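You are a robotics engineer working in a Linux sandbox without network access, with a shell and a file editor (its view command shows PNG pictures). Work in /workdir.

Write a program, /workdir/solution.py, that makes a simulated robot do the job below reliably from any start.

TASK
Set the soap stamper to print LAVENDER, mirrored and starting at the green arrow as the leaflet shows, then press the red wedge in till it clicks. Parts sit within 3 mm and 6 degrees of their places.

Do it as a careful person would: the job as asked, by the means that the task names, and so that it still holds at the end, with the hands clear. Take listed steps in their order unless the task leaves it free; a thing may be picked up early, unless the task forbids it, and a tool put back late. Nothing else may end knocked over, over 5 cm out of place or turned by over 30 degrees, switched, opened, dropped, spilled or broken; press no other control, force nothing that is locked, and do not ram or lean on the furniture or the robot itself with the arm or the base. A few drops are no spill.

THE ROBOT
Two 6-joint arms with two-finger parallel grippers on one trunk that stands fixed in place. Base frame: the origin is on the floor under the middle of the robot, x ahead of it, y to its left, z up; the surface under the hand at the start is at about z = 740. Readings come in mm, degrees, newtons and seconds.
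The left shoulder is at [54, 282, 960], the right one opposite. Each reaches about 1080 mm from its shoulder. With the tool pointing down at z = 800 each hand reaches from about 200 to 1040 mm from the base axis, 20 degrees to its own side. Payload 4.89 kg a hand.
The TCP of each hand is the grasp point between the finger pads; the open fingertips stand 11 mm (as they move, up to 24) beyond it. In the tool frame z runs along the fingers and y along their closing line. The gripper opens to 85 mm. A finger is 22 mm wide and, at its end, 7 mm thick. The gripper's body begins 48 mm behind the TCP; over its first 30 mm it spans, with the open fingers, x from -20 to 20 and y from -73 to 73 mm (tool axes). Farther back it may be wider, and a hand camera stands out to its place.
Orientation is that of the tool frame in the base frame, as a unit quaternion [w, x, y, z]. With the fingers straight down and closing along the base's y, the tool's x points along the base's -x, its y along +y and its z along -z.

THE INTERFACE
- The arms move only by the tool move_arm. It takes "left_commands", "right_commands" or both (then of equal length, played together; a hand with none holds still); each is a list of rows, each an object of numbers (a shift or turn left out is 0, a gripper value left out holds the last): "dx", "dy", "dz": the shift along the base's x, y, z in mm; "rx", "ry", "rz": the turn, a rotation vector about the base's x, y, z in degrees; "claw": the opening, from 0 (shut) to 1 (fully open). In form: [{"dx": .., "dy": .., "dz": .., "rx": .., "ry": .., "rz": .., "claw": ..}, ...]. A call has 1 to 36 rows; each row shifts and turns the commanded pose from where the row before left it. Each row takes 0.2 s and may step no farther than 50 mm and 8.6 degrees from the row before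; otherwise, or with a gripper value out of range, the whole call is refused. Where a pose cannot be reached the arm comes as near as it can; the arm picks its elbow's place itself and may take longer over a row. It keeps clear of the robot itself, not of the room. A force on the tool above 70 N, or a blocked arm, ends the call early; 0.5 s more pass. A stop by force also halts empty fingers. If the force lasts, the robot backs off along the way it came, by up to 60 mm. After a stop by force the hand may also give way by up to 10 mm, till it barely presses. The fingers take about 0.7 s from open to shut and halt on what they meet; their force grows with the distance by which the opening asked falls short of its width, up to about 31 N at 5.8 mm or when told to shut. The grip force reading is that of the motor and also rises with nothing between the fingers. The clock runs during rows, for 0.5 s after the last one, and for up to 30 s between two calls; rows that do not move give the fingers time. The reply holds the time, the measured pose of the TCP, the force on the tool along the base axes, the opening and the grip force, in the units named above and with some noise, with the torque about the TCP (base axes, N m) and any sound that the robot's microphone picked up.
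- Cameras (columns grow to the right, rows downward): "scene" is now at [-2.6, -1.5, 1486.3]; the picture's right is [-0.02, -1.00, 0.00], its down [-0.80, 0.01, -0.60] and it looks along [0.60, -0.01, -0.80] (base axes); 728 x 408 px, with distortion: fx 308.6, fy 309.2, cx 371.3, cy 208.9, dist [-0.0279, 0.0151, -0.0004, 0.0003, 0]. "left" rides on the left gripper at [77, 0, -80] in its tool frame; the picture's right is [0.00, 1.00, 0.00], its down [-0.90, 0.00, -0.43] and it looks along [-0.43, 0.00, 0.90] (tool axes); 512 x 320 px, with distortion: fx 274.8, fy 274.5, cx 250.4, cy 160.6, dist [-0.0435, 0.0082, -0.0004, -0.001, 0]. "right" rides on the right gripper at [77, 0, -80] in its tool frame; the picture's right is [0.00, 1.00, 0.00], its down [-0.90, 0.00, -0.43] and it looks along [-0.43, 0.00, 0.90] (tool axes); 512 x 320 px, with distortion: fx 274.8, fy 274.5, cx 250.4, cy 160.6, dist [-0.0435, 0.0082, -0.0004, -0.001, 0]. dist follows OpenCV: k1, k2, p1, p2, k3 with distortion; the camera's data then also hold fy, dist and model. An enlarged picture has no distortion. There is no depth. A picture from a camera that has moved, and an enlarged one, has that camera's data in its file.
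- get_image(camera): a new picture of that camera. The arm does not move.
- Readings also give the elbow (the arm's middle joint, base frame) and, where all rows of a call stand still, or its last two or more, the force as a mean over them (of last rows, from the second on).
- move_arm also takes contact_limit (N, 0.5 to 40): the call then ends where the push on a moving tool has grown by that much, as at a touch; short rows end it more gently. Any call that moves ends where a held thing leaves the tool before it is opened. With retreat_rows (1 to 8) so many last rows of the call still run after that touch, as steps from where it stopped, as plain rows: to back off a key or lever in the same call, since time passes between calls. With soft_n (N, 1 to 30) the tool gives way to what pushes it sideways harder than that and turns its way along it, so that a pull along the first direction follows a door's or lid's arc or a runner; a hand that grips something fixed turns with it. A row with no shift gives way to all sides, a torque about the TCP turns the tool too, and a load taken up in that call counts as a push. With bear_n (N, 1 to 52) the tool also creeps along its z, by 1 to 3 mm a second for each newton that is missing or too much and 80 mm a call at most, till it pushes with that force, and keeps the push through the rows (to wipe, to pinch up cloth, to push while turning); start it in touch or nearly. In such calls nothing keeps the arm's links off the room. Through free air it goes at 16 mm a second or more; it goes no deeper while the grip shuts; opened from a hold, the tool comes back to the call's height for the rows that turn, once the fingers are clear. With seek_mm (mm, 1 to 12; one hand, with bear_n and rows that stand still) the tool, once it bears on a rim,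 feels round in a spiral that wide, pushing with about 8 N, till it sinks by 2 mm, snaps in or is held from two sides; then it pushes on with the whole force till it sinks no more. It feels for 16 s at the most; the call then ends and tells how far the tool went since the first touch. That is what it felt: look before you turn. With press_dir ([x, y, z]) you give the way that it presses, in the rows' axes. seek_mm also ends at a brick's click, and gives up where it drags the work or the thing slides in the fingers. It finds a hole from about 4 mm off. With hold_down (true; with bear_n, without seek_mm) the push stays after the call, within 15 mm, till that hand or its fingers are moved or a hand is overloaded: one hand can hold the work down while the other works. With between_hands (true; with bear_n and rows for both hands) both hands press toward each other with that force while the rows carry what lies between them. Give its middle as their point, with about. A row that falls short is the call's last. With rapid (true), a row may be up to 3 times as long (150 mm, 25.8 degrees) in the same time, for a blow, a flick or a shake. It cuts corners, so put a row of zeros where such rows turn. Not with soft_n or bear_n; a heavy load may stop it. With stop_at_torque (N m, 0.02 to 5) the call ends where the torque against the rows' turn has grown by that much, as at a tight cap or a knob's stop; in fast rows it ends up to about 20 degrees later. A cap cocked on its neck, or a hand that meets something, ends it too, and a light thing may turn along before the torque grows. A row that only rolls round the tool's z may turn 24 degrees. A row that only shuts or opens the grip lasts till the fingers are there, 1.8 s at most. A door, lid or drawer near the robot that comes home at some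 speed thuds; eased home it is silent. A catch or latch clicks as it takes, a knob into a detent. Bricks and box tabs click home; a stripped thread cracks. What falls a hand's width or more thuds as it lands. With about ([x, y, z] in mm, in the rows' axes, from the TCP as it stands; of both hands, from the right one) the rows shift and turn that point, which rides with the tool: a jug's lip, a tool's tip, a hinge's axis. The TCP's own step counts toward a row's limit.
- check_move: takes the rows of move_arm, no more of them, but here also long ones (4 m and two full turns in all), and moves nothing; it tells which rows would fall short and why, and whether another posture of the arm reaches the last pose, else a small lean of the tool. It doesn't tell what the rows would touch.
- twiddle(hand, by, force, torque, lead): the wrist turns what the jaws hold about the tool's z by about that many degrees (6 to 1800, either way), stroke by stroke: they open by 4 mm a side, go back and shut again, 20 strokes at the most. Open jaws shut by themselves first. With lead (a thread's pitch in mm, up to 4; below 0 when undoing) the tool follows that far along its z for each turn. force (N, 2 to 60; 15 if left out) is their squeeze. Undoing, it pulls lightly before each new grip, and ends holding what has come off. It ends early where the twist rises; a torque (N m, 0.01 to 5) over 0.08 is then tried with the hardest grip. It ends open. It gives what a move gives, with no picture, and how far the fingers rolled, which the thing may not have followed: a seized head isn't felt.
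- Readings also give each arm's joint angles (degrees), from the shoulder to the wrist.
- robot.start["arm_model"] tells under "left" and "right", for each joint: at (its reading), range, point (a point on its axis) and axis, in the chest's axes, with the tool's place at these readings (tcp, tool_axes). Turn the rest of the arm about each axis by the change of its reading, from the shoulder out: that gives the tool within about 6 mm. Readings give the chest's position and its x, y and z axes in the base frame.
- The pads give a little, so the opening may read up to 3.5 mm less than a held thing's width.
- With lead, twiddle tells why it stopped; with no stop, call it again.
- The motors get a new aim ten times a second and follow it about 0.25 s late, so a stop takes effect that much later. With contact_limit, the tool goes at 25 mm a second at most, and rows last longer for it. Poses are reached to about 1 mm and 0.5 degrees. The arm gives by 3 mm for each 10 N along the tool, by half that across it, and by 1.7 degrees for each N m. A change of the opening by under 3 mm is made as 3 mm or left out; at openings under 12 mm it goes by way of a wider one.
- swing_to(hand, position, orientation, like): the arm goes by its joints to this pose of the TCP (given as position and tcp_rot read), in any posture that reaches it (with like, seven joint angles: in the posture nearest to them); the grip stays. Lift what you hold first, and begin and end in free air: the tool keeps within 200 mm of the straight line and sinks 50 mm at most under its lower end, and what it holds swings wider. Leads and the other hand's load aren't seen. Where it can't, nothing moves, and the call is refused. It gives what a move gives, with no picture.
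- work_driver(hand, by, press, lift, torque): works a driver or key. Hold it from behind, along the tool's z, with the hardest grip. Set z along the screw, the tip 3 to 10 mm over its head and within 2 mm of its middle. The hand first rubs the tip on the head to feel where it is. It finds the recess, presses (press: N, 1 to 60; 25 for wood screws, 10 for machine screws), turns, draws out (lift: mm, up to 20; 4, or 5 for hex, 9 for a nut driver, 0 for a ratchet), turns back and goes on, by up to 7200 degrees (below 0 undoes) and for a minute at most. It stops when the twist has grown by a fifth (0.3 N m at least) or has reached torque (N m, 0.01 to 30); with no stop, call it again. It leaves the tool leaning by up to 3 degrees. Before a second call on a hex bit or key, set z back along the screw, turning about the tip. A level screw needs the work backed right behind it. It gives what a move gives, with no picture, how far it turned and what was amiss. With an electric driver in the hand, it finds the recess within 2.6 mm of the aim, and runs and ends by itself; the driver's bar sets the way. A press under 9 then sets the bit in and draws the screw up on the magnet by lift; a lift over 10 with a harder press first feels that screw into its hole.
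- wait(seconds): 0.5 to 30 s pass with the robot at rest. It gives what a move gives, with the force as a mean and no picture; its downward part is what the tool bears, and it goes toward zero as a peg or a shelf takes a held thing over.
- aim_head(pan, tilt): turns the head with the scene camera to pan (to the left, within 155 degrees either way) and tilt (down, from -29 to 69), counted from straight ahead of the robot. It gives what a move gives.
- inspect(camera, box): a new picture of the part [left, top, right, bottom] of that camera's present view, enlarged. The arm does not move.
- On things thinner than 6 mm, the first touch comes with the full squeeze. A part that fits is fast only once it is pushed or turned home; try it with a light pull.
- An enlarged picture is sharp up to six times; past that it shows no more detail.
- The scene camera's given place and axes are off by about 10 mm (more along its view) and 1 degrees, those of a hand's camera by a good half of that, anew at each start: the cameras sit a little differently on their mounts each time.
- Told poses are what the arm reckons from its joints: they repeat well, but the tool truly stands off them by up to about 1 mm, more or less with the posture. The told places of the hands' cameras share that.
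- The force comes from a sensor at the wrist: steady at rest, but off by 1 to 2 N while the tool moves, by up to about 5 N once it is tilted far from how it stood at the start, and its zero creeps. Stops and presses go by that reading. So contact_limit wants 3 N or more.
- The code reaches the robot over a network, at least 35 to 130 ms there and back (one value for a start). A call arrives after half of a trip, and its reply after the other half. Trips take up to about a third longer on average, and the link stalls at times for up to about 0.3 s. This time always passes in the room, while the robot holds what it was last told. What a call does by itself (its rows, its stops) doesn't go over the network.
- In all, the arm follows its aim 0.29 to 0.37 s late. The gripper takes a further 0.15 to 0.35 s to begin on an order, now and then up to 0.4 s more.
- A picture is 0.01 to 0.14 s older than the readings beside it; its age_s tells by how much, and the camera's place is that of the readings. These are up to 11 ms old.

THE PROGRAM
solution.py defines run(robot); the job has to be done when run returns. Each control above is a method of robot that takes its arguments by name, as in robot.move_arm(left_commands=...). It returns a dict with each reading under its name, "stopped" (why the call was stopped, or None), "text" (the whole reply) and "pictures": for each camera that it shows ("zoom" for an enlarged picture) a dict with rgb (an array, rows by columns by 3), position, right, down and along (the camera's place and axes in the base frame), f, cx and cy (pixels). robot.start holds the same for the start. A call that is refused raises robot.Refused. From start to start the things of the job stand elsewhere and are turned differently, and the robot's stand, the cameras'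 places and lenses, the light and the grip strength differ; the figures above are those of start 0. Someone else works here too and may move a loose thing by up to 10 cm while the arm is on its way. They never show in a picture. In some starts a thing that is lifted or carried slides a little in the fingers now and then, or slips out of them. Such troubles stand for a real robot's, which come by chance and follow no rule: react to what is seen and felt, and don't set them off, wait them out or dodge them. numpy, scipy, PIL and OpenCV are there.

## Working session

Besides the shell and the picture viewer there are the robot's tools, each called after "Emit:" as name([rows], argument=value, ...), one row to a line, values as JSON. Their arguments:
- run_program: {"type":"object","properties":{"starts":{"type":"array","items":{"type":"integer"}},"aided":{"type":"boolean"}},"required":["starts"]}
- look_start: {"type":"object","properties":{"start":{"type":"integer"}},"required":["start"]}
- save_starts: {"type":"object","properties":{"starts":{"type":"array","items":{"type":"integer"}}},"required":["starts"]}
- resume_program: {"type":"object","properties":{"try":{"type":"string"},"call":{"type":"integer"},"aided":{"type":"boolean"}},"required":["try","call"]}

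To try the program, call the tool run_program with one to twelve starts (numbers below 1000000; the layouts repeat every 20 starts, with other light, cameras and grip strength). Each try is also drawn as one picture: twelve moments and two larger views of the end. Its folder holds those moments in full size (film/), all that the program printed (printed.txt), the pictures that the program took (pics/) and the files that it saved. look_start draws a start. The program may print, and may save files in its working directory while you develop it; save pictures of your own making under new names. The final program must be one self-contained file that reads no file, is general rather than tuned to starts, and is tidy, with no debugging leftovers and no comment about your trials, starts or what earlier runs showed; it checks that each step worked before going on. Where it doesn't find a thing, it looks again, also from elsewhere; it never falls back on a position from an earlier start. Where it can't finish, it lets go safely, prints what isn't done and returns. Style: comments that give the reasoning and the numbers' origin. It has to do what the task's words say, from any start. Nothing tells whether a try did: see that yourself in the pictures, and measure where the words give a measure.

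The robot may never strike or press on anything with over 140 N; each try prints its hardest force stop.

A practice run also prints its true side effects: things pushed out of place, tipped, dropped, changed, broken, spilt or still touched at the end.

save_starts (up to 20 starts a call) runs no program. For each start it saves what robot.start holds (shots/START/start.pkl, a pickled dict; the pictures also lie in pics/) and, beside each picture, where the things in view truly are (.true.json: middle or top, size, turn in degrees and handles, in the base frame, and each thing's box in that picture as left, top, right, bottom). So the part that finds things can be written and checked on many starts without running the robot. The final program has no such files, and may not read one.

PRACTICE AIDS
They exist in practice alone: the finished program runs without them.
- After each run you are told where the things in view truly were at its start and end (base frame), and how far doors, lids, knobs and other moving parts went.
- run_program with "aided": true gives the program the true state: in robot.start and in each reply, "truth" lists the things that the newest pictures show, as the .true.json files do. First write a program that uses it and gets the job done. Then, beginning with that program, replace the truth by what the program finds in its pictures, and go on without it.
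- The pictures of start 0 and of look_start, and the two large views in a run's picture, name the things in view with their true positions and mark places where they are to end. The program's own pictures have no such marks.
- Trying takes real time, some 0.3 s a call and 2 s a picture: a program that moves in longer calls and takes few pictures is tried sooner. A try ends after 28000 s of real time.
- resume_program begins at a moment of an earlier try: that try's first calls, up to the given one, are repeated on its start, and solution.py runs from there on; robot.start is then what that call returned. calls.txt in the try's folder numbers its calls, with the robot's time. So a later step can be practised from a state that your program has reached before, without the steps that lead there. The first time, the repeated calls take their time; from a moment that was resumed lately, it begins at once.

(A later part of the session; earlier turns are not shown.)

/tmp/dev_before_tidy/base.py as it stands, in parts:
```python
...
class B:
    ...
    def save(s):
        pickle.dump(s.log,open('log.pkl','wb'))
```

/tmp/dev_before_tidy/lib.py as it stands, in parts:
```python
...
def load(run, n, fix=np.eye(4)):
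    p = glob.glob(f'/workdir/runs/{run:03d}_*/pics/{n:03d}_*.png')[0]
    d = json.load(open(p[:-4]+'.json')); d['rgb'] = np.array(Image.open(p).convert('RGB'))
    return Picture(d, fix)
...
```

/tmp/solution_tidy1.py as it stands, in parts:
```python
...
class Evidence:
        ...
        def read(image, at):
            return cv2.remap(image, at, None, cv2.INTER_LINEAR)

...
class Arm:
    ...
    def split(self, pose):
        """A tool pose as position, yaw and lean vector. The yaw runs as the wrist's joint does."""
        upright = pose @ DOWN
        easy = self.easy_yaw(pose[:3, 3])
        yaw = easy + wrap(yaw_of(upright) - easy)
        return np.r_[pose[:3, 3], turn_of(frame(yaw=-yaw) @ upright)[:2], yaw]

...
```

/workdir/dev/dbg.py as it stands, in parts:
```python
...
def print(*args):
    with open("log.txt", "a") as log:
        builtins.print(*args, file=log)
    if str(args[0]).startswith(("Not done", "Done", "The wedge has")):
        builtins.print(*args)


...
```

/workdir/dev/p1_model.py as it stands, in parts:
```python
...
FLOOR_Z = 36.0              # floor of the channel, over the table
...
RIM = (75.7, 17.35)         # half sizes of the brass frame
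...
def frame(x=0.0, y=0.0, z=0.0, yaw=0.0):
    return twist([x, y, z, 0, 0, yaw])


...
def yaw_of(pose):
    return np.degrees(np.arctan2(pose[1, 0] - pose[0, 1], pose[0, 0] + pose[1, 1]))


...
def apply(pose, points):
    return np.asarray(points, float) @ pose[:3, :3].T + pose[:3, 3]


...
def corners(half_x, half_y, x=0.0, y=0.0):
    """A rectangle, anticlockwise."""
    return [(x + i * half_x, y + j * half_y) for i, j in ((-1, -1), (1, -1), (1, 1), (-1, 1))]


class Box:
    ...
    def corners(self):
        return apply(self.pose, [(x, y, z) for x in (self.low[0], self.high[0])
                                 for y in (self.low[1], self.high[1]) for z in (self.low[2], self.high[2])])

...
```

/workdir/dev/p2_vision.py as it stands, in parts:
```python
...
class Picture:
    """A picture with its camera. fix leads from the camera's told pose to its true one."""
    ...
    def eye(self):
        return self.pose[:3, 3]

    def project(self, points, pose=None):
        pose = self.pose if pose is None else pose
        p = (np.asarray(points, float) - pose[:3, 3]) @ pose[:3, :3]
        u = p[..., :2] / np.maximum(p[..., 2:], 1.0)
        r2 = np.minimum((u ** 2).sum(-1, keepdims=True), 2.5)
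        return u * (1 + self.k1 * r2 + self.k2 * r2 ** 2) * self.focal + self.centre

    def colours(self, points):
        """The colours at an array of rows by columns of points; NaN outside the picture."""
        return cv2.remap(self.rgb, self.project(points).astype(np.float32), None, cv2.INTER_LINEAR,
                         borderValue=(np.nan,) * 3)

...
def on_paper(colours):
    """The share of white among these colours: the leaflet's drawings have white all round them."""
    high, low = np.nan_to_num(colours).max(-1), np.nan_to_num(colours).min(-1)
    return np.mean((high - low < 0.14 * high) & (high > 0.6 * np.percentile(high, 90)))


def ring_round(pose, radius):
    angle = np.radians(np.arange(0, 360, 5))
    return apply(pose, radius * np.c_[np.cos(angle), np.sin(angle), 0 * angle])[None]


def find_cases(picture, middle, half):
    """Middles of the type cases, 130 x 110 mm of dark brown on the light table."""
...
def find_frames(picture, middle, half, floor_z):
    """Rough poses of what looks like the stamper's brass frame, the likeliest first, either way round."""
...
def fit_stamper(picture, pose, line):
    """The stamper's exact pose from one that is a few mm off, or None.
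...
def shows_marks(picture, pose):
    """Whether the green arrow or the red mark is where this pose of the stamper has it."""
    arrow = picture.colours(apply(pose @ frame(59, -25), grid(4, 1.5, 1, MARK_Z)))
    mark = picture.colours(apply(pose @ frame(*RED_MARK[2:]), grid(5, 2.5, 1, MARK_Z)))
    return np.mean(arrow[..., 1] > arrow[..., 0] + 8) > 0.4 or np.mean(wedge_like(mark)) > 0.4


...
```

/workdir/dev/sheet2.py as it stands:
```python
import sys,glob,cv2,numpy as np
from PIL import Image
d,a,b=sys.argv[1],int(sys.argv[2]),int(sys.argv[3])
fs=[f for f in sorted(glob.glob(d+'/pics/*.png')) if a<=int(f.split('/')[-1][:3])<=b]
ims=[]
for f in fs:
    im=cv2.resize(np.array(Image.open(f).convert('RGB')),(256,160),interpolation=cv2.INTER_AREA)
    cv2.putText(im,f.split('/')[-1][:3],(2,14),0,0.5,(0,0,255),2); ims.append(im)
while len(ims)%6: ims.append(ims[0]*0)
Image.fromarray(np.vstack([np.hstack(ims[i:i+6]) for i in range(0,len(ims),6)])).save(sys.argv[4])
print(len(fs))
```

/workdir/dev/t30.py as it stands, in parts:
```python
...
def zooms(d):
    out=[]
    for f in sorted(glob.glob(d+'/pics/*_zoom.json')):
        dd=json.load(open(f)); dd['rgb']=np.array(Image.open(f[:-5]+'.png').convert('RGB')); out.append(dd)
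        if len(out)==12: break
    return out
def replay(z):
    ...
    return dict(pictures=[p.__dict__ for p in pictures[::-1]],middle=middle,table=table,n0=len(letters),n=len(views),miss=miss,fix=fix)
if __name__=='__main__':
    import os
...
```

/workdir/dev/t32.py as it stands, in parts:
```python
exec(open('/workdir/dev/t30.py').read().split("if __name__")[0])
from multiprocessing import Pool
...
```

Emit:
run_program(starts=[2012,2013,2014,2015,2016,2017,2018,2019,2022,2027,2031,2035])

```text
start 2012: the program ran to its end; ended at 520 s after 278 calls; force stops 0; side effects: none; picture: runs/026_start2012/film.png
truly, at the start (base frame, mm): stamper block middle [543.0, -36.0, 763.0], turned -38.0 degrees; letter l block middle [535.0, 105.0, 761.0], turned -87.0 degrees; letter a block middle [582.0, 188.0, 761.0], turned -87.0 degrees; letter v block middle [546.0, -214.0, 761.0], turned -93.0 degrees; letter e block middle [530.0, 185.0, 761.0], turned -87.0 degrees; letter n block middle [598.0, -216.0, 761.0], turned -93.0 degrees; letter d block middle [584.0, 148.0, 761.0], turned -87.0 degrees; letter e block middle [587.0, 108.0, 761.0], turned -87.0 degrees; letter r block middle [594.0, -296.0, 761.0], turned -93.0 degrees; red wedge middle [542.0, -294.0, 759.0], turned -93.0 degrees; letter y block middle [544.0, -254.0, 761.0], turned -93.0 degrees; letter p block middle [596.0, -256.0, 761.0], turned -93.0 degrees; right type case middle [570.0, -255.0, 746.0], turned -93.0 degrees; letter f block middle [532.0, 145.0, 761.0], turned -87.0 degrees; left type case middle [558.0, 146.0, 746.0], turned -87.0 degrees; stamp leaflet middle [821.0, -48.0, 873.0], turned -85.0 degrees
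truly, at the end (base frame, mm): stamper block middle [544.0, -36.0, 763.0], turned -38.0 degrees; letter l block middle [591.0, -73.0, 789.0], turned -38.0 degrees; letter a block middle [579.0, -64.0, 789.0], turned -38.0 degrees; letter v block middle [567.0, -55.0, 789.0], turned -38.0 degrees; letter e block middle [556.0, -45.0, 789.0], turned -38.0 degrees; letter n block middle [544.0, -36.0, 789.0], turned -38.0 degrees; letter d block middle [532.0, -27.0, 789.0], turned -38.0 degrees; letter e block middle [521.0, -17.0, 789.0], turned -38.0 degrees; letter r block middle [509.0, -8.0, 789.0], turned -38.0 degrees; red wedge middle [496.0, 1.0, 788.0], turned -38.0 degrees; letter y block middle [544.0, -254.0, 761.0], turned -93.0 degrees; letter p block middle [596.0, -256.0, 761.0], turned -93.0 degrees; right type case middle [570.0, -255.0, 746.0], turned -93.0 degrees; letter f block middle [532.0, 145.0, 761.0], turned -87.0 degrees; left type case middle [558.0, 146.0, 746.0], turned -87.0 degrees
The right case holds V P N R Y wedge
The left case holds D A E F L E
L is set
A is set
V is set
E is set
N is set
D is set
E is set
R is set
wedge is set
Done: the line reads LAVENDER, and the wedge has clicked

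start 2013: the program ran to its end; ended at 519 s after 276 calls; force stops 0; side effects: none; picture: runs/026_start2013/film.png
truly, at the start (base frame, mm): stamper block middle [567.0, -19.0, 763.0], turned 134.0 degrees; letter l block middle [528.0, 155.0, 761.0], turned -95.0 degrees; letter a block middle [587.0, 230.0, 761.0], turned -95.0 degrees; letter v block middle [545.0, -162.0, 761.0], turned -85.0 degrees; letter e block middle [535.0, 235.0, 761.0], turned -95.0 degrees; letter n block middle [597.0, -158.0, 761.0], turned -85.0 degrees; letter d block middle [583.0, 190.0, 761.0], turned -95.0 degrees; letter e block middle [579.0, 150.0, 761.0], turned -95.0 degrees; letter r block middle [604.0, -237.0, 761.0], turned -85.0 degrees; red wedge middle [552.0, -242.0, 759.0], turned -85.0 degrees; letter y block middle [549.0, -202.0, 761.0], turned -85.0 degrees; letter p block middle [601.0, -198.0, 761.0], turned -85.0 degrees; right type case middle [575.0, -200.0, 746.0], turned -85.0 degrees; letter f block middle [531.0, 195.0, 761.0], turned -95.0 degrees; left type case middle [557.0, 192.0, 746.0], turned -95.0 degrees; stamp leaflet middle [834.0, 40.0, 873.0], turned -84.0 degrees
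truly, at the end (base frame, mm): stamper block middle [567.0, -19.0, 763.0], turned 135.0 degrees; letter l block middle [524.0, 24.0, 789.0], turned 135.0 degrees; letter a block middle [535.0, 13.0, 789.0], turned 135.0 degrees; letter v block middle [545.0, 3.0, 789.0], turned 135.0 degrees; letter e block middle [556.0, -8.0, 789.0], turned 135.0 degrees; letter n block middle [566.0, -19.0, 789.0], turned 135.0 degrees; letter d block middle [577.0, -30.0, 789.0], turned 135.0 degrees; letter e block middle [587.0, -40.0, 789.0], turned 135.0 degrees; letter r block middle [598.0, -51.0, 789.0], turned 135.0 degrees; red wedge middle [609.0, -62.0, 788.0], turned 134.0 degrees; letter f block middle [531.0, 195.0, 761.0], turned -95.0 degrees; letter y block middle [549.0, -202.0, 761.0], turned -85.0 degrees; left type case middle [557.0, 192.0, 746.0], turned -95.0 degrees; right type case middle [575.0, -200.0, 746.0], turned -85.0 degrees; letter p block middle [601.0, -198.0, 761.0], turned -85.0 degrees
The right case holds N Y P R V wedge
The left case holds L E F D A E
L is set
A is set
V is set
E is set
N is set
D is set
E is set
R is set
wedge is set
Done: the line reads LAVENDER, and the wedge has clicked

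start 2014: the program ran to its end; ended at 1027 s after 437 calls; force stops 0; side effects: none; picture: runs/026_start2014/film.png
truly, at the start (base frame, mm): stamper block middle [636.0, -1.0, 763.0], turned 180.0 degrees; letter l block middle [639.0, 152.0, 761.0], turned -94.0 degrees; letter a block middle [697.0, 228.0, 761.0], turned -94.0 degrees; letter v block middle [650.0, -167.0, 761.0], turned -92.0 degrees; letter e block middle [645.0, 232.0, 761.0], turned -94.0 degrees; letter n block middle [702.0, -168.0, 761.0], turned -92.0 degrees; letter d block middle [694.0, 188.0, 761.0], turned -94.0 degrees; letter e block middle [691.0, 148.0, 761.0], turned -94.0 degrees; letter r block middle [699.0, -248.0, 761.0], turned -92.0 degrees; red wedge middle [647.0, -247.0, 759.0], turned -92.0 degrees; letter y block middle [649.0, -207.0, 761.0], turned -92.0 degrees; right type case middle [675.0, -208.0, 746.0], turned -92.0 degrees; letter p block middle [701.0, -208.0, 761.0], turned -92.0 degrees; letter f block middle [642.0, 192.0, 761.0], turned -94.0 degrees; left type case middle [668.0, 190.0, 746.0], turned -94.0 degrees; stamp leaflet middle [903.0, -47.0, 873.0], turned -88.0 degrees
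truly, at the end (base frame, mm): stamper block middle [636.0, -1.0, 763.0], turned 180.0 degrees; letter l block middle [576.0, -1.0, 789.0], turned 180.0 degrees; letter a block middle [591.0, -1.0, 789.0], turned 180.0 degrees; letter v block middle [606.0, -1.0, 789.0], turned 180.0 degrees; letter e block middle [621.0, -1.0, 789.0], turned 180.0 degrees; letter n block middle [636.0, -1.0, 789.0], turned 180.0 degrees; letter d block middle [651.0, -1.0, 789.0], turned 180.0 degrees; letter e block middle [666.0, -1.0, 789.0], turned 180.0 degrees; letter r block middle [681.0, -2.0, 789.0], turned 180.0 degrees; red wedge middle [696.0, -1.0, 788.0], turned 180.0 degrees; letter y block middle [649.0, -207.0, 761.0], turned -92.0 degrees; letter f block middle [642.0, 192.0, 761.0], turned -94.0 degrees; right type case middle [675.0, -208.0, 746.0], turned -92.0 degrees; left type case middle [668.0, 190.0, 746.0], turned -94.0 degrees; letter p block middle [701.0, -208.0, 761.0], turned -92.0 degrees
The right case holds Y V P R N wedge
The left case holds D E L E A F
L is set
A is set
V is set
Trouble: the block slipped out of the left hand
Trouble: the block slipped out of the left hand
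Trouble: the fingers shut to 0.0 mm, which isn't the block's width
Trouble: the block slipped out of the left hand
E is set
N is set
D is set
E is set
R is set
wedge is set
Done: the line reads LAVENDER, and the wedge has clicked

start 2015: the program ran to its end; ended at 512 s after 277 calls; force stops 0; side effects: none; picture: runs/026_start2015/film.png
truly, at the start (base frame, mm): stamper block middle [550.0, 14.0, 763.0], turned -82.0 degrees; letter l block middle [536.0, 155.0, 761.0], turned -90.0 degrees; letter a block middle [588.0, 235.0, 761.0], turned -90.0 degrees; letter v block middle [544.0, -160.0, 761.0], turned -105.0 degrees; letter e block middle [536.0, 235.0, 761.0], turned -90.0 degrees; letter n block middle [594.0, -173.0, 761.0], turned -105.0 degrees; letter d block middle [588.0, 195.0, 761.0], turned -90.0 degrees; letter e block middle [588.0, 155.0, 761.0], turned -90.0 degrees; letter r block middle [573.0, -251.0, 761.0], turned -105.0 degrees; red wedge middle [523.0, -237.0, 759.0], turned -105.0 degrees; letter p block middle [584.0, -212.0, 761.0], turned -105.0 degrees; letter y block middle [534.0, -198.0, 761.0], turned -105.0 degrees; right type case middle [559.0, -205.0, 746.0], turned -105.0 degrees; letter f block middle [536.0, 195.0, 761.0], turned -90.0 degrees; left type case middle [562.0, 195.0, 746.0], turned -90.0 degrees; stamp leaflet middle [839.0, 2.0, 873.0], turned -98.0 degrees
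truly, at the end (base frame, mm): stamper block middle [550.0, 14.0, 763.0], turned -82.0 degrees; letter l block middle [558.0, -46.0, 789.0], turned -82.0 degrees; letter a block middle [556.0, -31.0, 789.0], turned -82.0 degrees; letter v block middle [554.0, -16.0, 789.0], turned -82.0 degrees; letter e block middle [552.0, -1.0, 789.0], turned -82.0 degrees; letter n block middle [550.0, 13.0, 789.0], turned -82.0 degrees; letter d block middle [548.0, 28.0, 789.0], turned -82.0 degrees; letter e block middle [546.0, 43.0, 789.0], turned -82.0 degrees; letter r block middle [544.0, 58.0, 789.0], turned -82.0 degrees; red wedge middle [541.0, 74.0, 788.0], turned -81.0 degrees; letter y block middle [534.0, -198.0, 761.0], turned -105.0 degrees; letter f block middle [536.0, 195.0, 761.0], turned -90.0 degrees; letter p block middle [584.0, -212.0, 761.0], turned -105.0 degrees; right type case middle [559.0, -205.0, 746.0], turned -105.0 degrees; left type case middle [562.0, 195.0, 746.0], turned -90.0 degrees
The right case holds P Y V N R wedge
The left case holds F E E D L A
L is set
A is set
V is set
E is set
N is set
D is set
E is set
R is set
wedge is set
Done: the line reads LAVENDER, and the wedge has clicked

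start 2016: the program ran to its end; ended at 495 s after 281 calls; force stops 0; side effects: none; picture: runs/026_start2016/film.png
truly, at the start (base frame, mm): stamper block middle [530.0, -15.0, 763.0], turned -95.0 degrees; letter l block middle [526.0, 156.0, 761.0], turned -92.0 degrees; letter a block middle [581.0, 234.0, 761.0], turned -92.0 degrees; letter v block middle [550.0, -165.0, 761.0], turned -91.0 degrees; letter e block middle [529.0, 236.0, 761.0], turned -92.0 degrees; letter n block middle [602.0, -166.0, 761.0], turned -91.0 degrees; letter d block middle [579.0, 194.0, 761.0], turned -92.0 degrees; letter e block middle [578.0, 154.0, 761.0], turned -92.0 degrees; letter r block middle [601.0, -246.0, 761.0], turned -91.0 degrees; red wedge middle [549.0, -245.0, 759.0], turned -91.0 degrees; letter y block middle [549.0, -205.0, 761.0], turned -91.0 degrees; letter p block middle [601.0, -206.0, 761.0], turned -91.0 degrees; right type case middle [575.0, -205.0, 746.0], turned -91.0 degrees; stamp leaflet middle [811.0, 95.0, 873.0], turned -101.0 degrees; letter f block middle [527.0, 196.0, 761.0], turned -92.0 degrees; left type case middle [553.0, 195.0, 746.0], turned -92.0 degrees
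truly, at the end (base frame, mm): stamper block middle [530.0, -16.0, 763.0], turned -95.0 degrees; letter l block middle [525.0, -76.0, 789.0], turned -95.0 degrees; letter a block middle [526.0, -61.0, 789.0], turned -95.0 degrees; letter v block middle [527.0, -46.0, 789.0], turned -95.0 degrees; letter e block middle [529.0, -31.0, 789.0], turned -95.0 degrees; letter n block middle [530.0, -16.0, 789.0], turned -95.0 degrees; letter d block middle [532.0, -1.0, 789.0], turned -95.0 degrees; letter e block middle [533.0, 14.0, 789.0], turned -95.0 degrees; letter r block middle [534.0, 29.0, 789.0], turned -95.0 degrees; red wedge middle [536.0, 45.0, 788.0], turned -95.0 degrees; letter f block middle [527.0, 196.0, 761.0], turned -92.0 degrees; letter y block middle [549.0, -205.0, 761.0], turned -91.0 degrees; left type case middle [553.0, 195.0, 746.0], turned -92.0 degrees; letter p block middle [601.0, -206.0, 761.0], turned -91.0 degrees; right type case middle [575.0, -205.0, 746.0], turned -91.0 degrees
The right case holds V N Y R P wedge
The left case holds L F A E E D
L is set
A is set
V is set
E is set
N is set
D is set
E is set
R is set
wedge is set
Done: the line reads LAVENDER, and the wedge has clicked

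start 2017: the program ran to its end; ended at 524 s after 277 calls; force stops 0; side effects: none; picture: runs/026_start2017/film.png
truly, at the start (base frame, mm): stamper block middle [578.0, 3.0, 763.0], turned 47.0 degrees; letter l block middle [540.0, 154.0, 761.0], turned -95.0 degrees; letter a block middle [598.0, 229.0, 761.0], turned -95.0 degrees; letter v block middle [537.0, -173.0, 761.0], turned -79.0 degrees; letter e block middle [547.0, 234.0, 761.0], turned -95.0 degrees; letter n block middle [588.0, -163.0, 761.0], turned -79.0 degrees; letter d block middle [595.0, 189.0, 761.0], turned -95.0 degrees; letter e block middle [591.0, 149.0, 761.0], turned -95.0 degrees; letter r block middle [603.0, -242.0, 761.0], turned -79.0 degrees; red wedge middle [552.0, -252.0, 759.0], turned -79.0 degrees; letter y block middle [544.0, -212.0, 761.0], turned -79.0 degrees; letter p block middle [596.0, -203.0, 761.0], turned -79.0 degrees; right type case middle [570.0, -208.0, 746.0], turned -79.0 degrees; letter f block middle [543.0, 194.0, 761.0], turned -95.0 degrees; left type case middle [569.0, 191.0, 746.0], turned -95.0 degrees; stamp leaflet middle [838.0, -88.0, 873.0], turned -87.0 degrees
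truly, at the end (base frame, mm): stamper block middle [578.0, 3.0, 763.0], turned 47.0 degrees; letter l block middle [619.0, 47.0, 789.0], turned 47.0 degrees; letter a block middle [609.0, 36.0, 789.0], turned 47.0 degrees; letter v block middle [599.0, 25.0, 789.0], turned 47.0 degrees; letter e block middle [588.0, 14.0, 789.0], turned 47.0 degrees; letter n block middle [578.0, 3.0, 789.0], turned 47.0 degrees; letter d block middle [568.0, -8.0, 789.0], turned 47.0 degrees; letter e block middle [557.0, -19.0, 789.0], turned 47.0 degrees; letter r block middle [547.0, -29.0, 789.0], turned 46.0 degrees; red wedge middle [536.0, -41.0, 788.0], turned 47.0 degrees; letter y block middle [544.0, -212.0, 761.0], turned -79.0 degrees; letter f block middle [543.0, 194.0, 761.0], turned -95.0 degrees; right type case middle [570.0, -208.0, 746.0], turned -79.0 degrees; letter p block middle [596.0, -203.0, 761.0], turned -79.0 degrees; left type case middle [569.0, 191.0, 746.0], turned -95.0 degrees
The right case holds N V P Y R wedge
The left case holds L E F A E D
L is set
A is set
V is set
E is set
N is set
D is set
E is set
R is set
wedge is set
Done: the line reads LAVENDER, and the wedge has clicked

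start 2018: the program ran to its end; ended at 105 s after 29 calls; force stops 0; side effects: none; picture: runs/026_start2018/film.png
truly, at the start (base frame, mm): stamper block middle [583.0, 43.0, 763.0], turned -165.0 degrees; letter l block middle [595.0, 205.0, 761.0], turned -96.0 degrees; letter a block middle [655.0, 279.0, 761.0], turned -96.0 degrees; letter v block middle [585.0, -119.0, 761.0], turned -84.0 degrees; letter e block middle [603.0, 284.0, 761.0], turned -96.0 degrees; letter n block middle [637.0, -114.0, 761.0], turned -84.0 degrees; letter d block middle [651.0, 240.0, 761.0], turned -96.0 degrees; letter e block middle [647.0, 200.0, 761.0], turned -96.0 degrees; letter r block middle [645.0, -194.0, 761.0], turned -84.0 degrees; red wedge middle [593.0, -199.0, 759.0], turned -84.0 degrees; letter y block middle [589.0, -159.0, 761.0], turned -84.0 degrees; letter p block middle [641.0, -154.0, 761.0], turned -84.0 degrees; right type case middle [615.0, -157.0, 746.0], turned -84.0 degrees; letter f block middle [599.0, 245.0, 761.0], turned -96.0 degrees; left type case middle [625.0, 242.0, 746.0], turned -96.0 degrees; stamp leaflet middle [842.0, 90.0, 873.0], turned -88.0 degrees
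truly, at the end (base frame, mm): stamper block middle [583.0, 43.0, 763.0], turned -165.0 degrees; letter l block middle [595.0, 205.0, 761.0], turned -96.0 degrees; letter a block middle [655.0, 279.0, 761.0], turned -96.0 degrees; letter v block middle [585.0, -119.0, 761.0], turned -84.0 degrees; letter e block middle [603.0, 284.0, 761.0], turned -96.0 degrees; letter n block middle [637.0, -114.0, 761.0], turned -84.0 degrees; letter d block middle [651.0, 240.0, 761.0], turned -96.0 degrees; letter e block middle [647.0, 200.0, 761.0], turned -96.0 degrees; letter r block middle [645.0, -194.0, 761.0], turned -84.0 degrees; red wedge middle [593.0, -199.0, 759.0], turned -84.0 degrees; letter f block middle [599.0, 245.0, 761.0], turned -96.0 degrees; left type case middle [625.0, 242.0, 746.0], turned -96.0 degrees; letter y block middle [589.0, -159.0, 761.0], turned -84.0 degrees; right type case middle [615.0, -157.0, 746.0], turned -84.0 degrees; letter p block middle [641.0, -154.0, 761.0], turned -84.0 degrees
Trouble: there are no letters at [844. 112. 774.]
Trouble: the right arm fell short of [ 931. -108.  972.]
Trouble: the right arm fell short of [896. -80. 849.]
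Trouble: the right arm fell short of [ 615. -156.  972.]
The left case holds E F E L A D
Trouble: the stamper and both type cases weren't found
Not done: still to be set are L A V E N D E R wedge

start 2019: the program ran to its end; ended at 525 s after 277 calls; force stops 0; side effects: none; picture: runs/026_start2019/film.png
truly, at the start (base frame, mm): stamper block middle [568.0, -7.0, 763.0], turned -56.0 degrees; letter l block middle [537.0, 149.0, 761.0], turned -91.0 degrees; letter a block middle [591.0, 228.0, 761.0], turned -91.0 degrees; letter v block middle [526.0, -160.0, 761.0], turned -89.0 degrees; letter e block middle [539.0, 229.0, 761.0], turned -91.0 degrees; letter n block middle [578.0, -160.0, 761.0], turned -89.0 degrees; letter d block middle [590.0, 188.0, 761.0], turned -91.0 degrees; letter e block middle [589.0, 148.0, 761.0], turned -91.0 degrees; letter r block middle [579.0, -240.0, 761.0], turned -89.0 degrees; red wedge middle [527.0, -240.0, 759.0], turned -89.0 degrees; letter p block middle [578.0, -200.0, 761.0], turned -89.0 degrees; letter y block middle [526.0, -200.0, 761.0], turned -89.0 degrees; right type case middle [552.0, -200.0, 746.0], turned -89.0 degrees; letter f block middle [538.0, 189.0, 761.0], turned -91.0 degrees; left type case middle [564.0, 189.0, 746.0], turned -91.0 degrees; stamp leaflet middle [811.0, 81.0, 873.0], turned -80.0 degrees
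truly, at the end (base frame, mm): stamper block middle [569.0, -7.0, 763.0], turned -56.0 degrees; letter l block middle [602.0, -57.0, 789.0], turned -56.0 degrees; letter a block middle [593.0, -45.0, 789.0], turned -56.0 degrees; letter v block middle [585.0, -32.0, 789.0], turned -56.0 degrees; letter e block middle [552.0, 18.0, 789.0], turned -56.0 degrees; letter n block middle [569.0, -7.0, 789.0], turned -56.0 degrees; letter d block middle [560.0, 5.0, 789.0], turned -56.0 degrees; letter e block middle [577.0, -19.0, 789.0], turned -56.0 degrees; letter r block middle [543.0, 30.0, 789.0], turned -56.0 degrees; red wedge middle [535.0, 44.0, 788.0], turned -57.0 degrees; letter y block middle [526.0, -200.0, 761.0], turned -89.0 degrees; letter f block middle [538.0, 189.0, 761.0], turned -91.0 degrees; letter p block middle [578.0, -200.0, 761.0], turned -89.0 degrees; right type case middle [552.0, -200.0, 746.0], turned -89.0 degrees; left type case middle [564.0, 189.0, 746.0], turned -91.0 degrees
The right case holds V Y N R P wedge
The left case holds L F E A E D
L is set
A is set
V is set
E is set
N is set
D is set
E is set
R is set
wedge is set
Done: the line reads LAVENDER, and the wedge has clicked

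start 2022: the program ran to its end; ended at 521 s after 276 calls; force stops 0; side effects: none; picture: runs/026_start2022/film.png
truly, at the start (base frame, mm): stamper block middle [561.0, 3.0, 763.0], turned 95.0 degrees; letter l block middle [536.0, 155.0, 761.0], turned -90.0 degrees; letter a block middle [588.0, 235.0, 761.0], turned -90.0 degrees; letter v block middle [548.0, -166.0, 761.0], turned -88.0 degrees; letter e block middle [536.0, 235.0, 761.0], turned -90.0 degrees; letter n block middle [600.0, -164.0, 761.0], turned -88.0 degrees; letter d block middle [588.0, 195.0, 761.0], turned -90.0 degrees; letter e block middle [588.0, 155.0, 761.0], turned -90.0 degrees; letter r block middle [604.0, -244.0, 761.0], turned -88.0 degrees; red wedge middle [552.0, -246.0, 759.0], turned -88.0 degrees; letter y block middle [550.0, -206.0, 761.0], turned -88.0 degrees; letter p block middle [602.0, -204.0, 761.0], turned -88.0 degrees; right type case middle [576.0, -205.0, 746.0], turned -88.0 degrees; letter f block middle [536.0, 195.0, 761.0], turned -90.0 degrees; left type case middle [562.0, 195.0, 746.0], turned -90.0 degrees; stamp leaflet middle [812.0, 39.0, 873.0], turned -85.0 degrees
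truly, at the end (base frame, mm): stamper block middle [561.0, 3.0, 763.0], turned 95.0 degrees; letter l block middle [557.0, 63.0, 789.0], turned 95.0 degrees; letter a block middle [558.0, 48.0, 789.0], turned 95.0 degrees; letter v block middle [559.0, 33.0, 789.0], turned 95.0 degrees; letter e block middle [560.0, 18.0, 789.0], turned 95.0 degrees; letter n block middle [562.0, 4.0, 789.0], turned 95.0 degrees; letter d block middle [563.0, -11.0, 789.0], turned 95.0 degrees; letter e block middle [564.0, -26.0, 789.0], turned 95.0 degrees; letter r block middle [566.0, -41.0, 789.0], turned 95.0 degrees; red wedge middle [566.0, -57.0, 788.0], turned 94.0 degrees; letter y block middle [550.0, -206.0, 761.0], turned -88.0 degrees; letter f block middle [536.0, 195.0, 761.0], turned -90.0 degrees; right type case middle [576.0, -205.0, 746.0], turned -88.0 degrees; letter p block middle [602.0, -204.0, 761.0], turned -88.0 degrees; left type case middle [562.0, 195.0, 746.0], turned -90.0 degrees
The right case holds P Y V N R wedge
The left case holds D L E A F E
L is set
A is set
V is set
E is set
N is set
D is set
E is set
R is set
wedge is set
Done: the line reads LAVENDER, and the wedge has clicked

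start 2027: the program ran to its end; ended at 771 s after 387 calls; force stops 0; side effects: none; picture: runs/026_start2027/film.png
truly, at the start (base frame, mm): stamper block middle [565.0, -36.0, 763.0], turned -164.0 degrees; letter l block middle [529.0, 103.0, 761.0], turned -95.0 degrees; letter a block middle [588.0, 178.0, 761.0], turned -95.0 degrees; letter v block middle [536.0, -215.0, 761.0], turned -90.0 degrees; letter e block middle [537.0, 183.0, 761.0], turned -95.0 degrees; letter n block middle [588.0, -215.0, 761.0], turned -90.0 degrees; letter d block middle [585.0, 138.0, 761.0], turned -95.0 degrees; letter e block middle [581.0, 99.0, 761.0], turned -95.0 degrees; letter r block middle [588.0, -295.0, 761.0], turned -90.0 degrees; red wedge middle [536.0, -295.0, 759.0], turned -90.0 degrees; letter f block middle [533.0, 143.0, 761.0], turned -95.0 degrees; letter y block middle [536.0, -255.0, 761.0], turned -90.0 degrees; letter p block middle [588.0, -255.0, 761.0], turned -90.0 degrees; left type case middle [559.0, 141.0, 746.0], turned -95.0 degrees; right type case middle [562.0, -255.0, 746.0], turned -90.0 degrees; stamp leaflet middle [782.0, -62.0, 873.0], turned -88.0 degrees
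truly, at the end (base frame, mm): stamper block middle [564.0, -36.0, 763.0], turned -164.0 degrees; letter l block middle [506.0, -52.0, 789.0], turned -164.0 degrees; letter a block middle [521.0, -48.0, 789.0], turned -164.0 degrees; letter v block middle [535.0, -45.0, 789.0], turned -164.0 degrees; letter e block middle [593.0, -27.0, 789.0], turned -164.0 degrees; letter n block middle [564.0, -36.0, 789.0], turned -164.0 degrees; letter d block middle [578.0, -32.0, 789.0], turned -164.0 degrees; letter e block middle [550.0, -40.0, 789.0], turned -164.0 degrees; letter r block middle [607.0, -23.0, 789.0], turned -164.0 degrees; red wedge middle [622.0, -19.0, 788.0], turned -163.0 degrees; letter y block middle [536.0, -255.0, 761.0], turned -90.0 degrees; letter p block middle [588.0, -255.0, 761.0], turned -90.0 degrees; right type case middle [562.0, -255.0, 746.0], turned -90.0 degrees; letter f block middle [533.0, 143.0, 761.0], turned -95.0 degrees; left type case middle [559.0, 141.0, 746.0], turned -95.0 degrees
The right case holds P N R Y V wedge
The left case holds L F A D E E
Trouble: the stamper isn't to be seen
Trouble: the stamper isn't to be seen
L is set
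A is set
V is set
E is set
N is set
D is set
E is set
Trouble: the block slipped out of the right hand
R is set
wedge is set
Done: the line reads LAVENDER, and the wedge has clicked

start 2031: the program ran to its end; ended at 520 s after 277 calls; force stops 0; side effects: none; picture: runs/026_start2031/film.png
truly, at the start (base frame, mm): stamper block middle [586.0, -24.0, 763.0], turned 31.0 degrees; letter l block middle [592.0, 158.0, 761.0], turned -92.0 degrees; letter a block middle [646.0, 236.0, 761.0], turned -92.0 degrees; letter v block middle [578.0, -167.0, 761.0], turned -88.0 degrees; letter e block middle [594.0, 238.0, 761.0], turned -92.0 degrees; letter n block middle [630.0, -165.0, 761.0], turned -88.0 degrees; letter d block middle [645.0, 196.0, 761.0], turned -92.0 degrees; letter e block middle [644.0, 156.0, 761.0], turned -92.0 degrees; letter r block middle [633.0, -245.0, 761.0], turned -88.0 degrees; red wedge middle [581.0, -247.0, 759.0], turned -88.0 degrees; letter f block middle [593.0, 198.0, 761.0], turned -92.0 degrees; letter p block middle [632.0, -205.0, 761.0], turned -88.0 degrees; letter y block middle [580.0, -207.0, 761.0], turned -88.0 degrees; left type case middle [619.0, 197.0, 746.0], turned -92.0 degrees; right type case middle [606.0, -206.0, 746.0], turned -88.0 degrees; stamp leaflet middle [845.0, -88.0, 873.0], turned -88.0 degrees
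truly, at the end (base frame, mm): stamper block middle [586.0, -24.0, 763.0], turned 31.0 degrees; letter l block middle [638.0, 7.0, 789.0], turned 31.0 degrees; letter a block middle [625.0, -1.0, 789.0], turned 31.0 degrees; letter v block middle [612.0, -8.0, 789.0], turned 31.0 degrees; letter e block middle [561.0, -39.0, 789.0], turned 31.0 degrees; letter n block middle [586.0, -24.0, 789.0], turned 31.0 degrees; letter d block middle [574.0, -32.0, 789.0], turned 31.0 degrees; letter e block middle [599.0, -16.0, 789.0], turned 31.0 degrees; letter r block middle [548.0, -47.0, 789.0], turned 31.0 degrees; red wedge middle [534.0, -55.0, 788.0], turned 31.0 degrees; letter y block middle [580.0, -207.0, 761.0], turned -88.0 degrees; letter f block middle [593.0, 198.0, 761.0], turned -92.0 degrees; right type case middle [606.0, -206.0, 746.0], turned -88.0 degrees; letter p block middle [632.0, -205.0, 761.0], turned -88.0 degrees; left type case middle [619.0, 197.0, 746.0], turned -92.0 degrees
The right case holds P V R Y N wedge
The left case holds A F E L D E
L is set
A is set
V is set
E is set
N is set
D is set
E is set
R is set
wedge is set
Done: the line reads LAVENDER, and the wedge has clicked

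start 2035: the program ran to its end; ended at 525 s after 280 calls; force stops 0; side effects: none; picture: runs/026_start2035/film.png
truly, at the start (base frame, mm): stamper block middle [550.0, 14.0, 763.0], turned -82.0 degrees; letter l block middle [536.0, 155.0, 761.0], turned -90.0 degrees; letter a block middle [588.0, 235.0, 761.0], turned -90.0 degrees; letter v block middle [544.0, -160.0, 761.0], turned -105.0 degrees; letter e block middle [536.0, 235.0, 761.0], turned -90.0 degrees; letter n block middle [594.0, -173.0, 761.0], turned -105.0 degrees; letter d block middle [588.0, 195.0, 761.0], turned -90.0 degrees; letter e block middle [588.0, 155.0, 761.0], turned -90.0 degrees; letter r block middle [573.0, -251.0, 761.0], turned -105.0 degrees; red wedge middle [523.0, -237.0, 759.0], turned -105.0 degrees; letter p block middle [584.0, -212.0, 761.0], turned -105.0 degrees; letter y block middle [534.0, -198.0, 761.0], turned -105.0 degrees; right type case middle [559.0, -205.0, 746.0], turned -105.0 degrees; letter f block middle [536.0, 195.0, 761.0], turned -90.0 degrees; left type case middle [562.0, 195.0, 746.0], turned -90.0 degrees; stamp leaflet middle [839.0, 2.0, 873.0], turned -98.0 degrees
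truly, at the end (base frame, mm): stamper block middle [550.0, 14.0, 763.0], turned -82.0 degrees; letter l block middle [558.0, -46.0, 789.0], turned -82.0 degrees; letter a block middle [556.0, -31.0, 789.0], turned -82.0 degrees; letter v block middle [554.0, -16.0, 789.0], turned -82.0 degrees; letter e block middle [546.0, 43.0, 789.0], turned -82.0 degrees; letter n block middle [550.0, 13.0, 789.0], turned -82.0 degrees; letter d block middle [548.0, 28.0, 789.0], turned -82.0 degrees; letter e block middle [552.0, -1.0, 789.0], turned -82.0 degrees; letter r block middle [544.0, 58.0, 789.0], turned -82.0 degrees; red wedge middle [541.0, 73.0, 788.0], turned -82.0 degrees; letter y block middle [534.0, -198.0, 761.0], turned -105.0 degrees; letter f block middle [536.0, 195.0, 761.0], turned -90.0 degrees; letter p block middle [584.0, -212.0, 761.0], turned -105.0 degrees; right type case middle [559.0, -205.0, 746.0], turned -105.0 degrees; left type case middle [562.0, 195.0, 746.0], turned -90.0 degrees
The right case holds P Y V N R wedge
The left case holds L D F A E E
L is set
A is set
V is set
E is set
N is set
D is set
E is set
R is set
wedge is set
Done: the line reads LAVENDER, and the wedge has clicked
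```

View /workdir/runs/026_start2018/film.png

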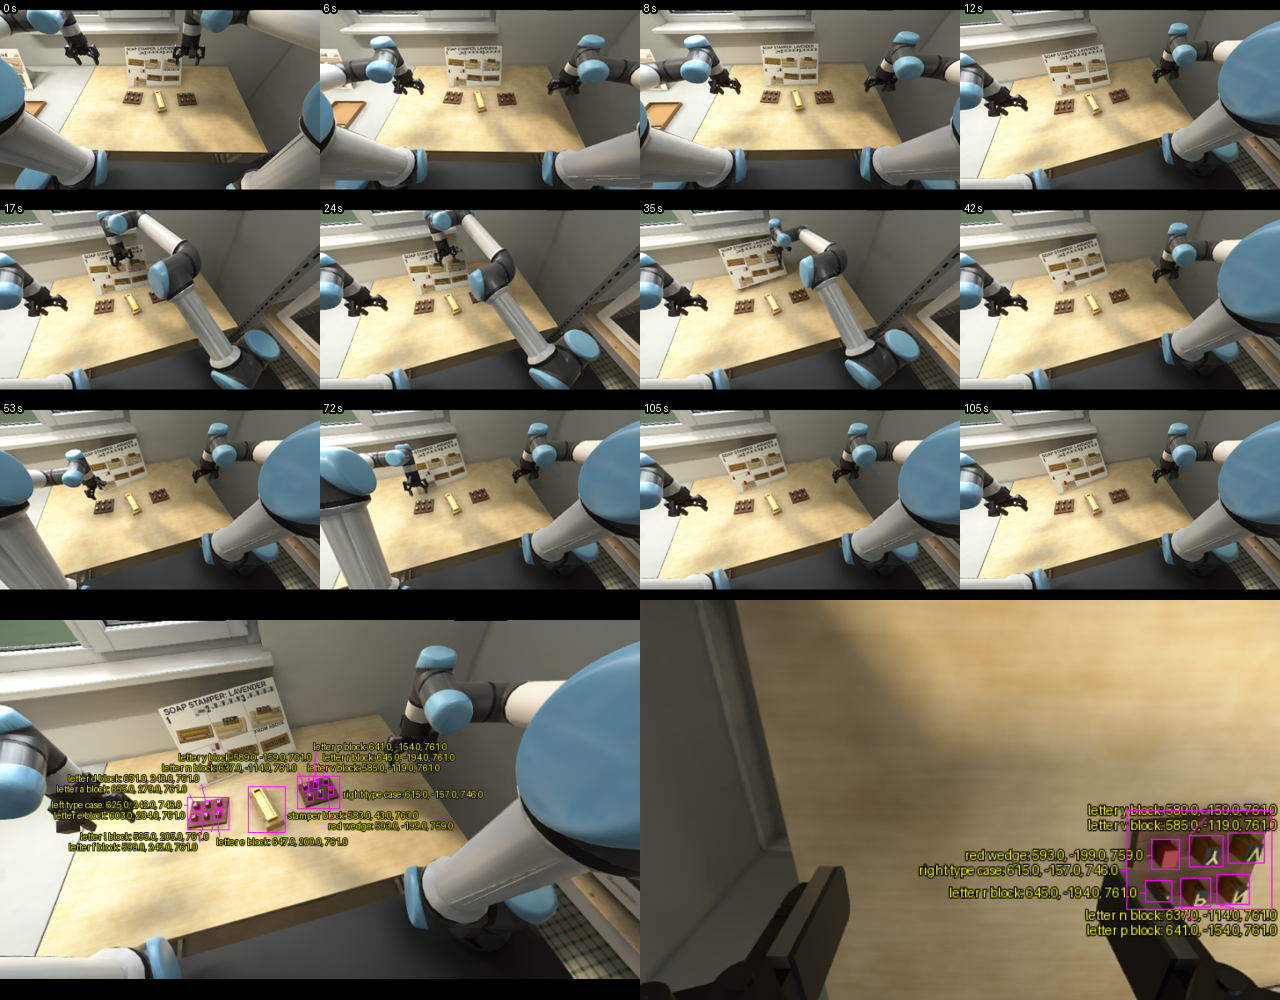

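```bash
cd /workdir && cat runs/026_start2018/calls.txt | tr '\n' ';'; ls runs/026_start2018/pics runs/026_start2027/pics | grep scene.png; cat > /tmp/t.py <<'E'
exec(open('/workdir/dev/lib.py').read())
ims=[]
for d in ('runs/026_start2018','runs/026_start2027'):
    for f in sorted(glob.glob(d+'/pics/*_scene.json')):
        dd=json.load(open(f)); dd['rgb']=np.array(Image.open(f[:-5]+'.png').convert('RGB')); p=Picture(dd)
        cases=find_cases(p,(600,0),520); fr=find_frames(p,(600,0),400,776)
        print(f,[c[:2].tolist() for c in cases],[(*x[:2,3].tolist(),round(yaw_of(x))) for x in fr])
        im=dd['rgb'].copy()
        for c in cases: cv2.circle(im,tuple(p.project(c).astype(int).tolist()),5,(0,0,255),1)
        for i,x in enumerate(fr): cv2.polylines(im,[p.project(apply(x,[(*c,10) for c in corners(*RIM)])).astype(np.int32)],True,(255,0,0) if i==0 else (0,255,0),1)
        ims.append(im)
while len(ims)%2: ims.append(ims[0]*0)
Image.fromarray(np.vstack([np.hstack(ims[i:i+2]) for i in range(0,len(ims),2)])).save('/tmp/v.png')
E
python3 /tmp/t.py
```

```text
1 2.8 s move_arm;2 6.4 s move_arm;3 7.6 s aim_head;4 7.7 s get_image;5 9.4 s aim_head;6 9.6 s get_image;7 11.4 s aim_head;8 11.6 s get_image;9 16.6 s move_arm;10 16.7 s inspect;11 23.9 s move_arm;12 25.7 s move_arm;13 25.8 s inspect;14 35.0 s move_arm;15 38.5 s move_arm;16 41.7 s move_arm;17 44.3 s move_arm;18 44.4 s inspect;19 52.5 s move_arm;20 52.6 s inspect;21 55.9 s move_arm;22 56.0 s inspect;23 63.0 s move_arm;24 63.2 s inspect;25 66.4 s move_arm;26 66.5 s inspect;27 71.6 s move_arm;28 71.7 s inspect;29 104.7 s move_arm;000_scene.png
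005_scene.png
007_scene.png
009_scene.png
000_scene.png
071_scene.png
runs/026_start2018/pics/000_scene.json [[616.0, -156.0], [620.0, 240.0], [1076.0, 316.0], [1120.0, -48.0], [852.0, 112.0], [848.0, -28.0], [1120.0, 124.0]] []
runs/026_start2018/pics/005_scene.json [[616.0, -156.0], [620.0, 240.0], [848.0, 112.0], [1120.0, -44.0], [1076.0, 316.0], [848.0, -28.0], [1120.0, 128.0]] []
runs/026_start2018/pics/007_scene.json [[620.0, -156.0], [620.0, 244.0], [1080.0, 308.0], [852.0, 112.0], [856.0, -32.0], [1120.0, -52.0], [1120.0, 124.0], [712.0, 520.0]] []
runs/026_start2018/pics/009_scene.json [[616.0, -156.0], [616.0, 240.0], [1068.0, 312.0], [848.0, -32.0], [844.0, 112.0], [1120.0, -40.0]] [(1000.0, 286.0, 90), (798.0, 80.0, 84)]
runs/026_start2027/pics/000_scene.json [[576.0, -260.0], [576.0, 140.0], [808.0, -68.0], [804.0, -212.0]] [(582.0, -40.0, 15), (764.0, -84.0, 84), (504.0, -64.0, 18)]
runs/026_start2027/pics/071_scene.json [[576.0, -260.0], [576.0, 144.0], [888.0, -196.0]] [(582.0, -38.0, 15), (504.0, -60.0, 15), (862.0, -36.0, 72), (660.0, -16.0, 15)]
```

View /tmp/v.png

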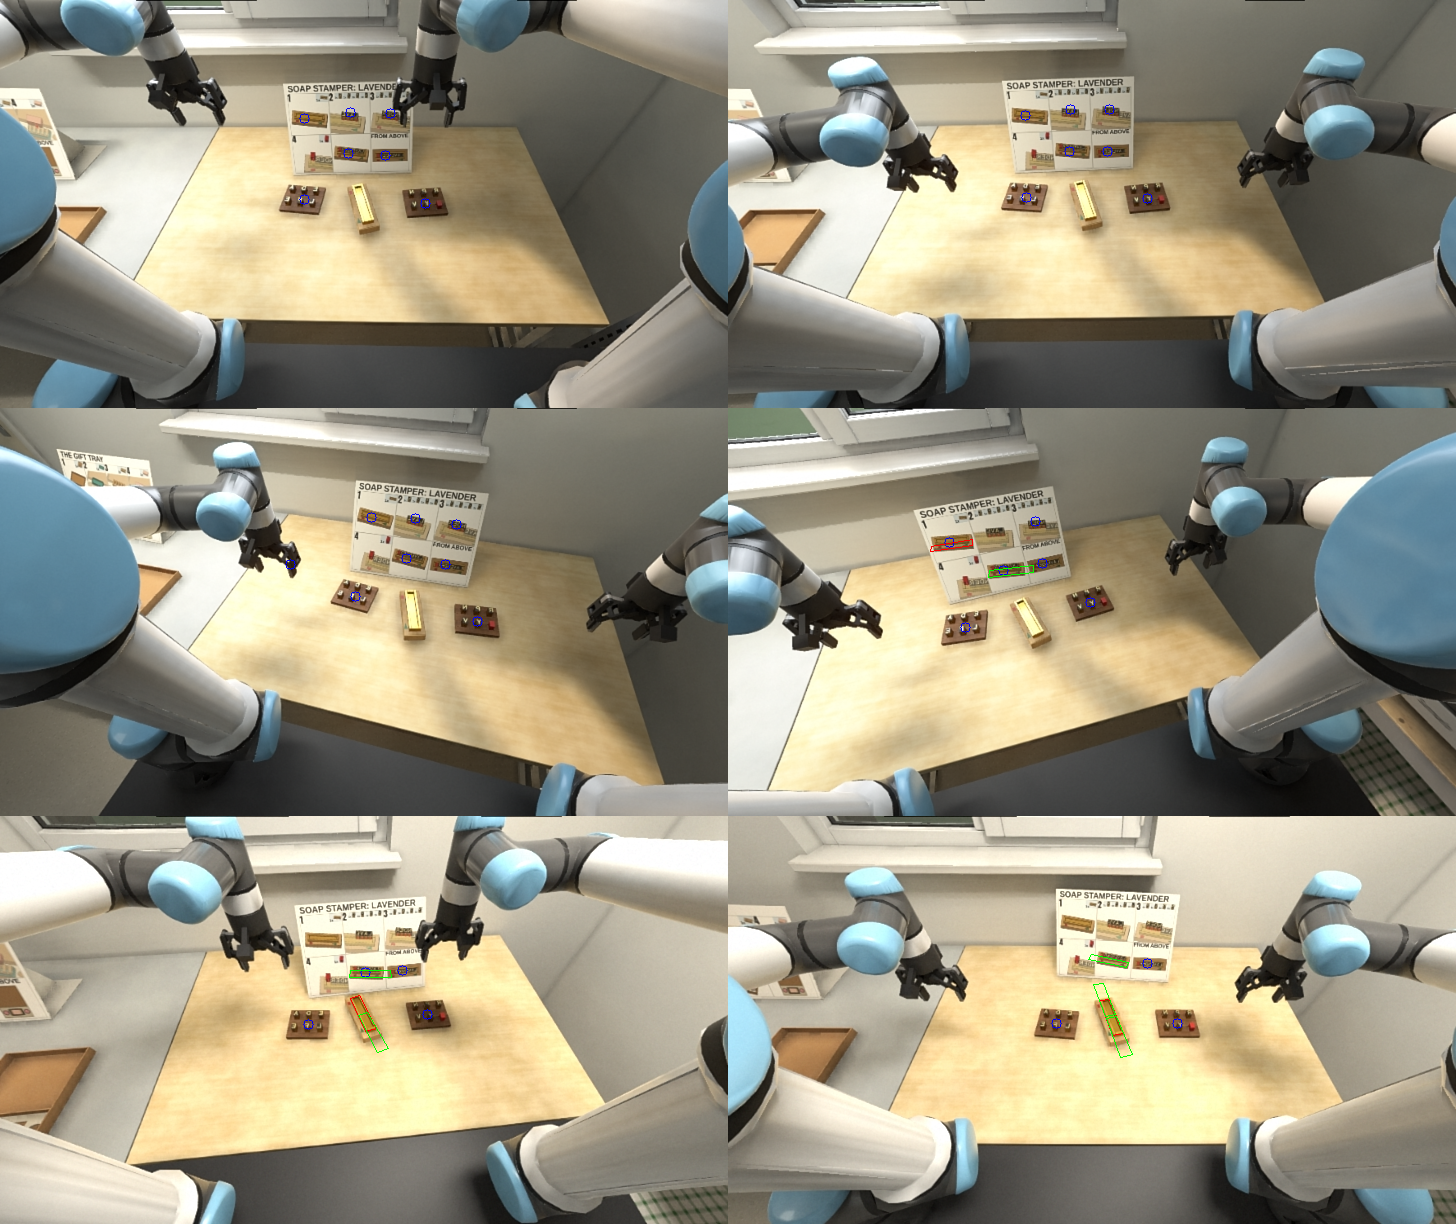

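```bash
cd /workdir && python3 dev/sheet2.py runs/026_start2027 34 80 /tmp/a.png; cat > /tmp/t.py <<'E'
exec(open('/workdir/dev/t30.py').read().split("if __name__")[0])
d='runs/026_start2027'
r=replay(zooms(d)[6:]); fix=r['fix']; fz=r['table']+FLOOR_Z; print(r['table'],r['miss'])
for f in sorted(glob.glob(d+'/pics/*_zoom.json'))[12:28]:
    dd=json.load(open(f)); dd['rgb']=np.array(Image.open(f[:-5]+'.png').convert('RGB')); p=Picture(dd,fix)
    true=frame(565,-36,fz,-164)
    fr=find_frames(p,true[:3,3],220 if p.eye[2]>1040 else 100,fz)
    fit=fit_stamper(p,true,[])
    print(f[-13:-10],p.eye.round(),[(*x[:2,3].round().tolist(),round(yaw_of(x))) for x in fr],round(on_paper(p.colours(ring_round(true,110))),2),shows_marks(p,true),None if fit is None else fit[:3,3].round(1))
E
python3 /tmp/t.py
```

```text
19
741.3101427099219 0.22485617879551179
036 [ 453.   31. 1094.] [(565.0, -32.0, 15), (727.0, -80.0, 84), (735.0, -222.0, 90), (487.0, -54.0, 15), (641.0, -6.0, 21), (785.0, -24.0, 0)] 0.11 True [564.6 -33.6 776.3]
038 [530. -14. 994.] [(571.0, -32.0, 15), (665.0, -20.0, 0)] 0.03 True [564.6 -34.5 776.5]
040 [672. -48. 995.] [(655.0, -18.0, 0)] 0.0 True [564.2 -34.8 777.4]
043 [ 455. -116. 1095.] [(563.0, -34.0, 18), (725.0, -74.0, 84), (733.0, -218.0, 90), (485.0, -56.0, 15), (639.0, -6.0, 24), (785.0, -14.0, 0)] 0.08 True None
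045 [530. -54. 994.] [(573.0, -32.0, 15), (665.0, -22.0, 0)] 0.03 True [564.9 -34.7 776.4]
047 [691. -95. 994.] [(565.0, -36.0, 15), (645.0, -22.0, 3)] 0.0 False [564.8 -35.2 779.4]
050 [ 580.  108. 1094.] [(565.0, -30.0, 15), (745.0, -92.0, 90), (643.0, -8.0, 18)] 0.0 True [565.2 -34.  776.7]
052 [562.   9. 994.] [(571.0, -32.0, 15), (665.0, -20.0, 0), (493.0, -50.0, 12)] 0.0 True [565.1 -34.7 776.5]
054 [ 631.  -21. 1095.] [(741.0, -224.0, 93), (739.0, -82.0, 90), (681.0, -20.0, 177)] 0.0 True [564.1 -34.3 777.6]
057 [675. -46. 995.] [] 0.0 False [564.3 -34.6 777.3]
059 [ 630. -105.  994.] [] 0.0 False None
061 [ 642. -168. 1095.] [(591.0, -28.0, 15), (741.0, -216.0, 93), (737.0, -46.0, 90), (737.0, -136.0, 93), (513.0, -50.0, 15)] 0.0 False [562.8 -35.3 779.6]
063 [ 677. -177.  993.] [(577.0, -38.0, 18), (659.0, -26.0, 0)] 0.0 False [564.8 -36.8 780.6]
066 [ 752.   63. 1094.] [(571.0, -30.0, 21), (495.0, -56.0, 18), (739.0, -90.0, 90)] 0.0 True [564.7 -34.6 776.3]
068 [801.  64. 995.] [] 0.0 False None
073 [ 452.   34. 1094.] [(563.0, -34.0, 18), (485.0, -54.0, 15), (641.0, -12.0, 15)] 0.0 True [564.4 -33.7 776.8]
```

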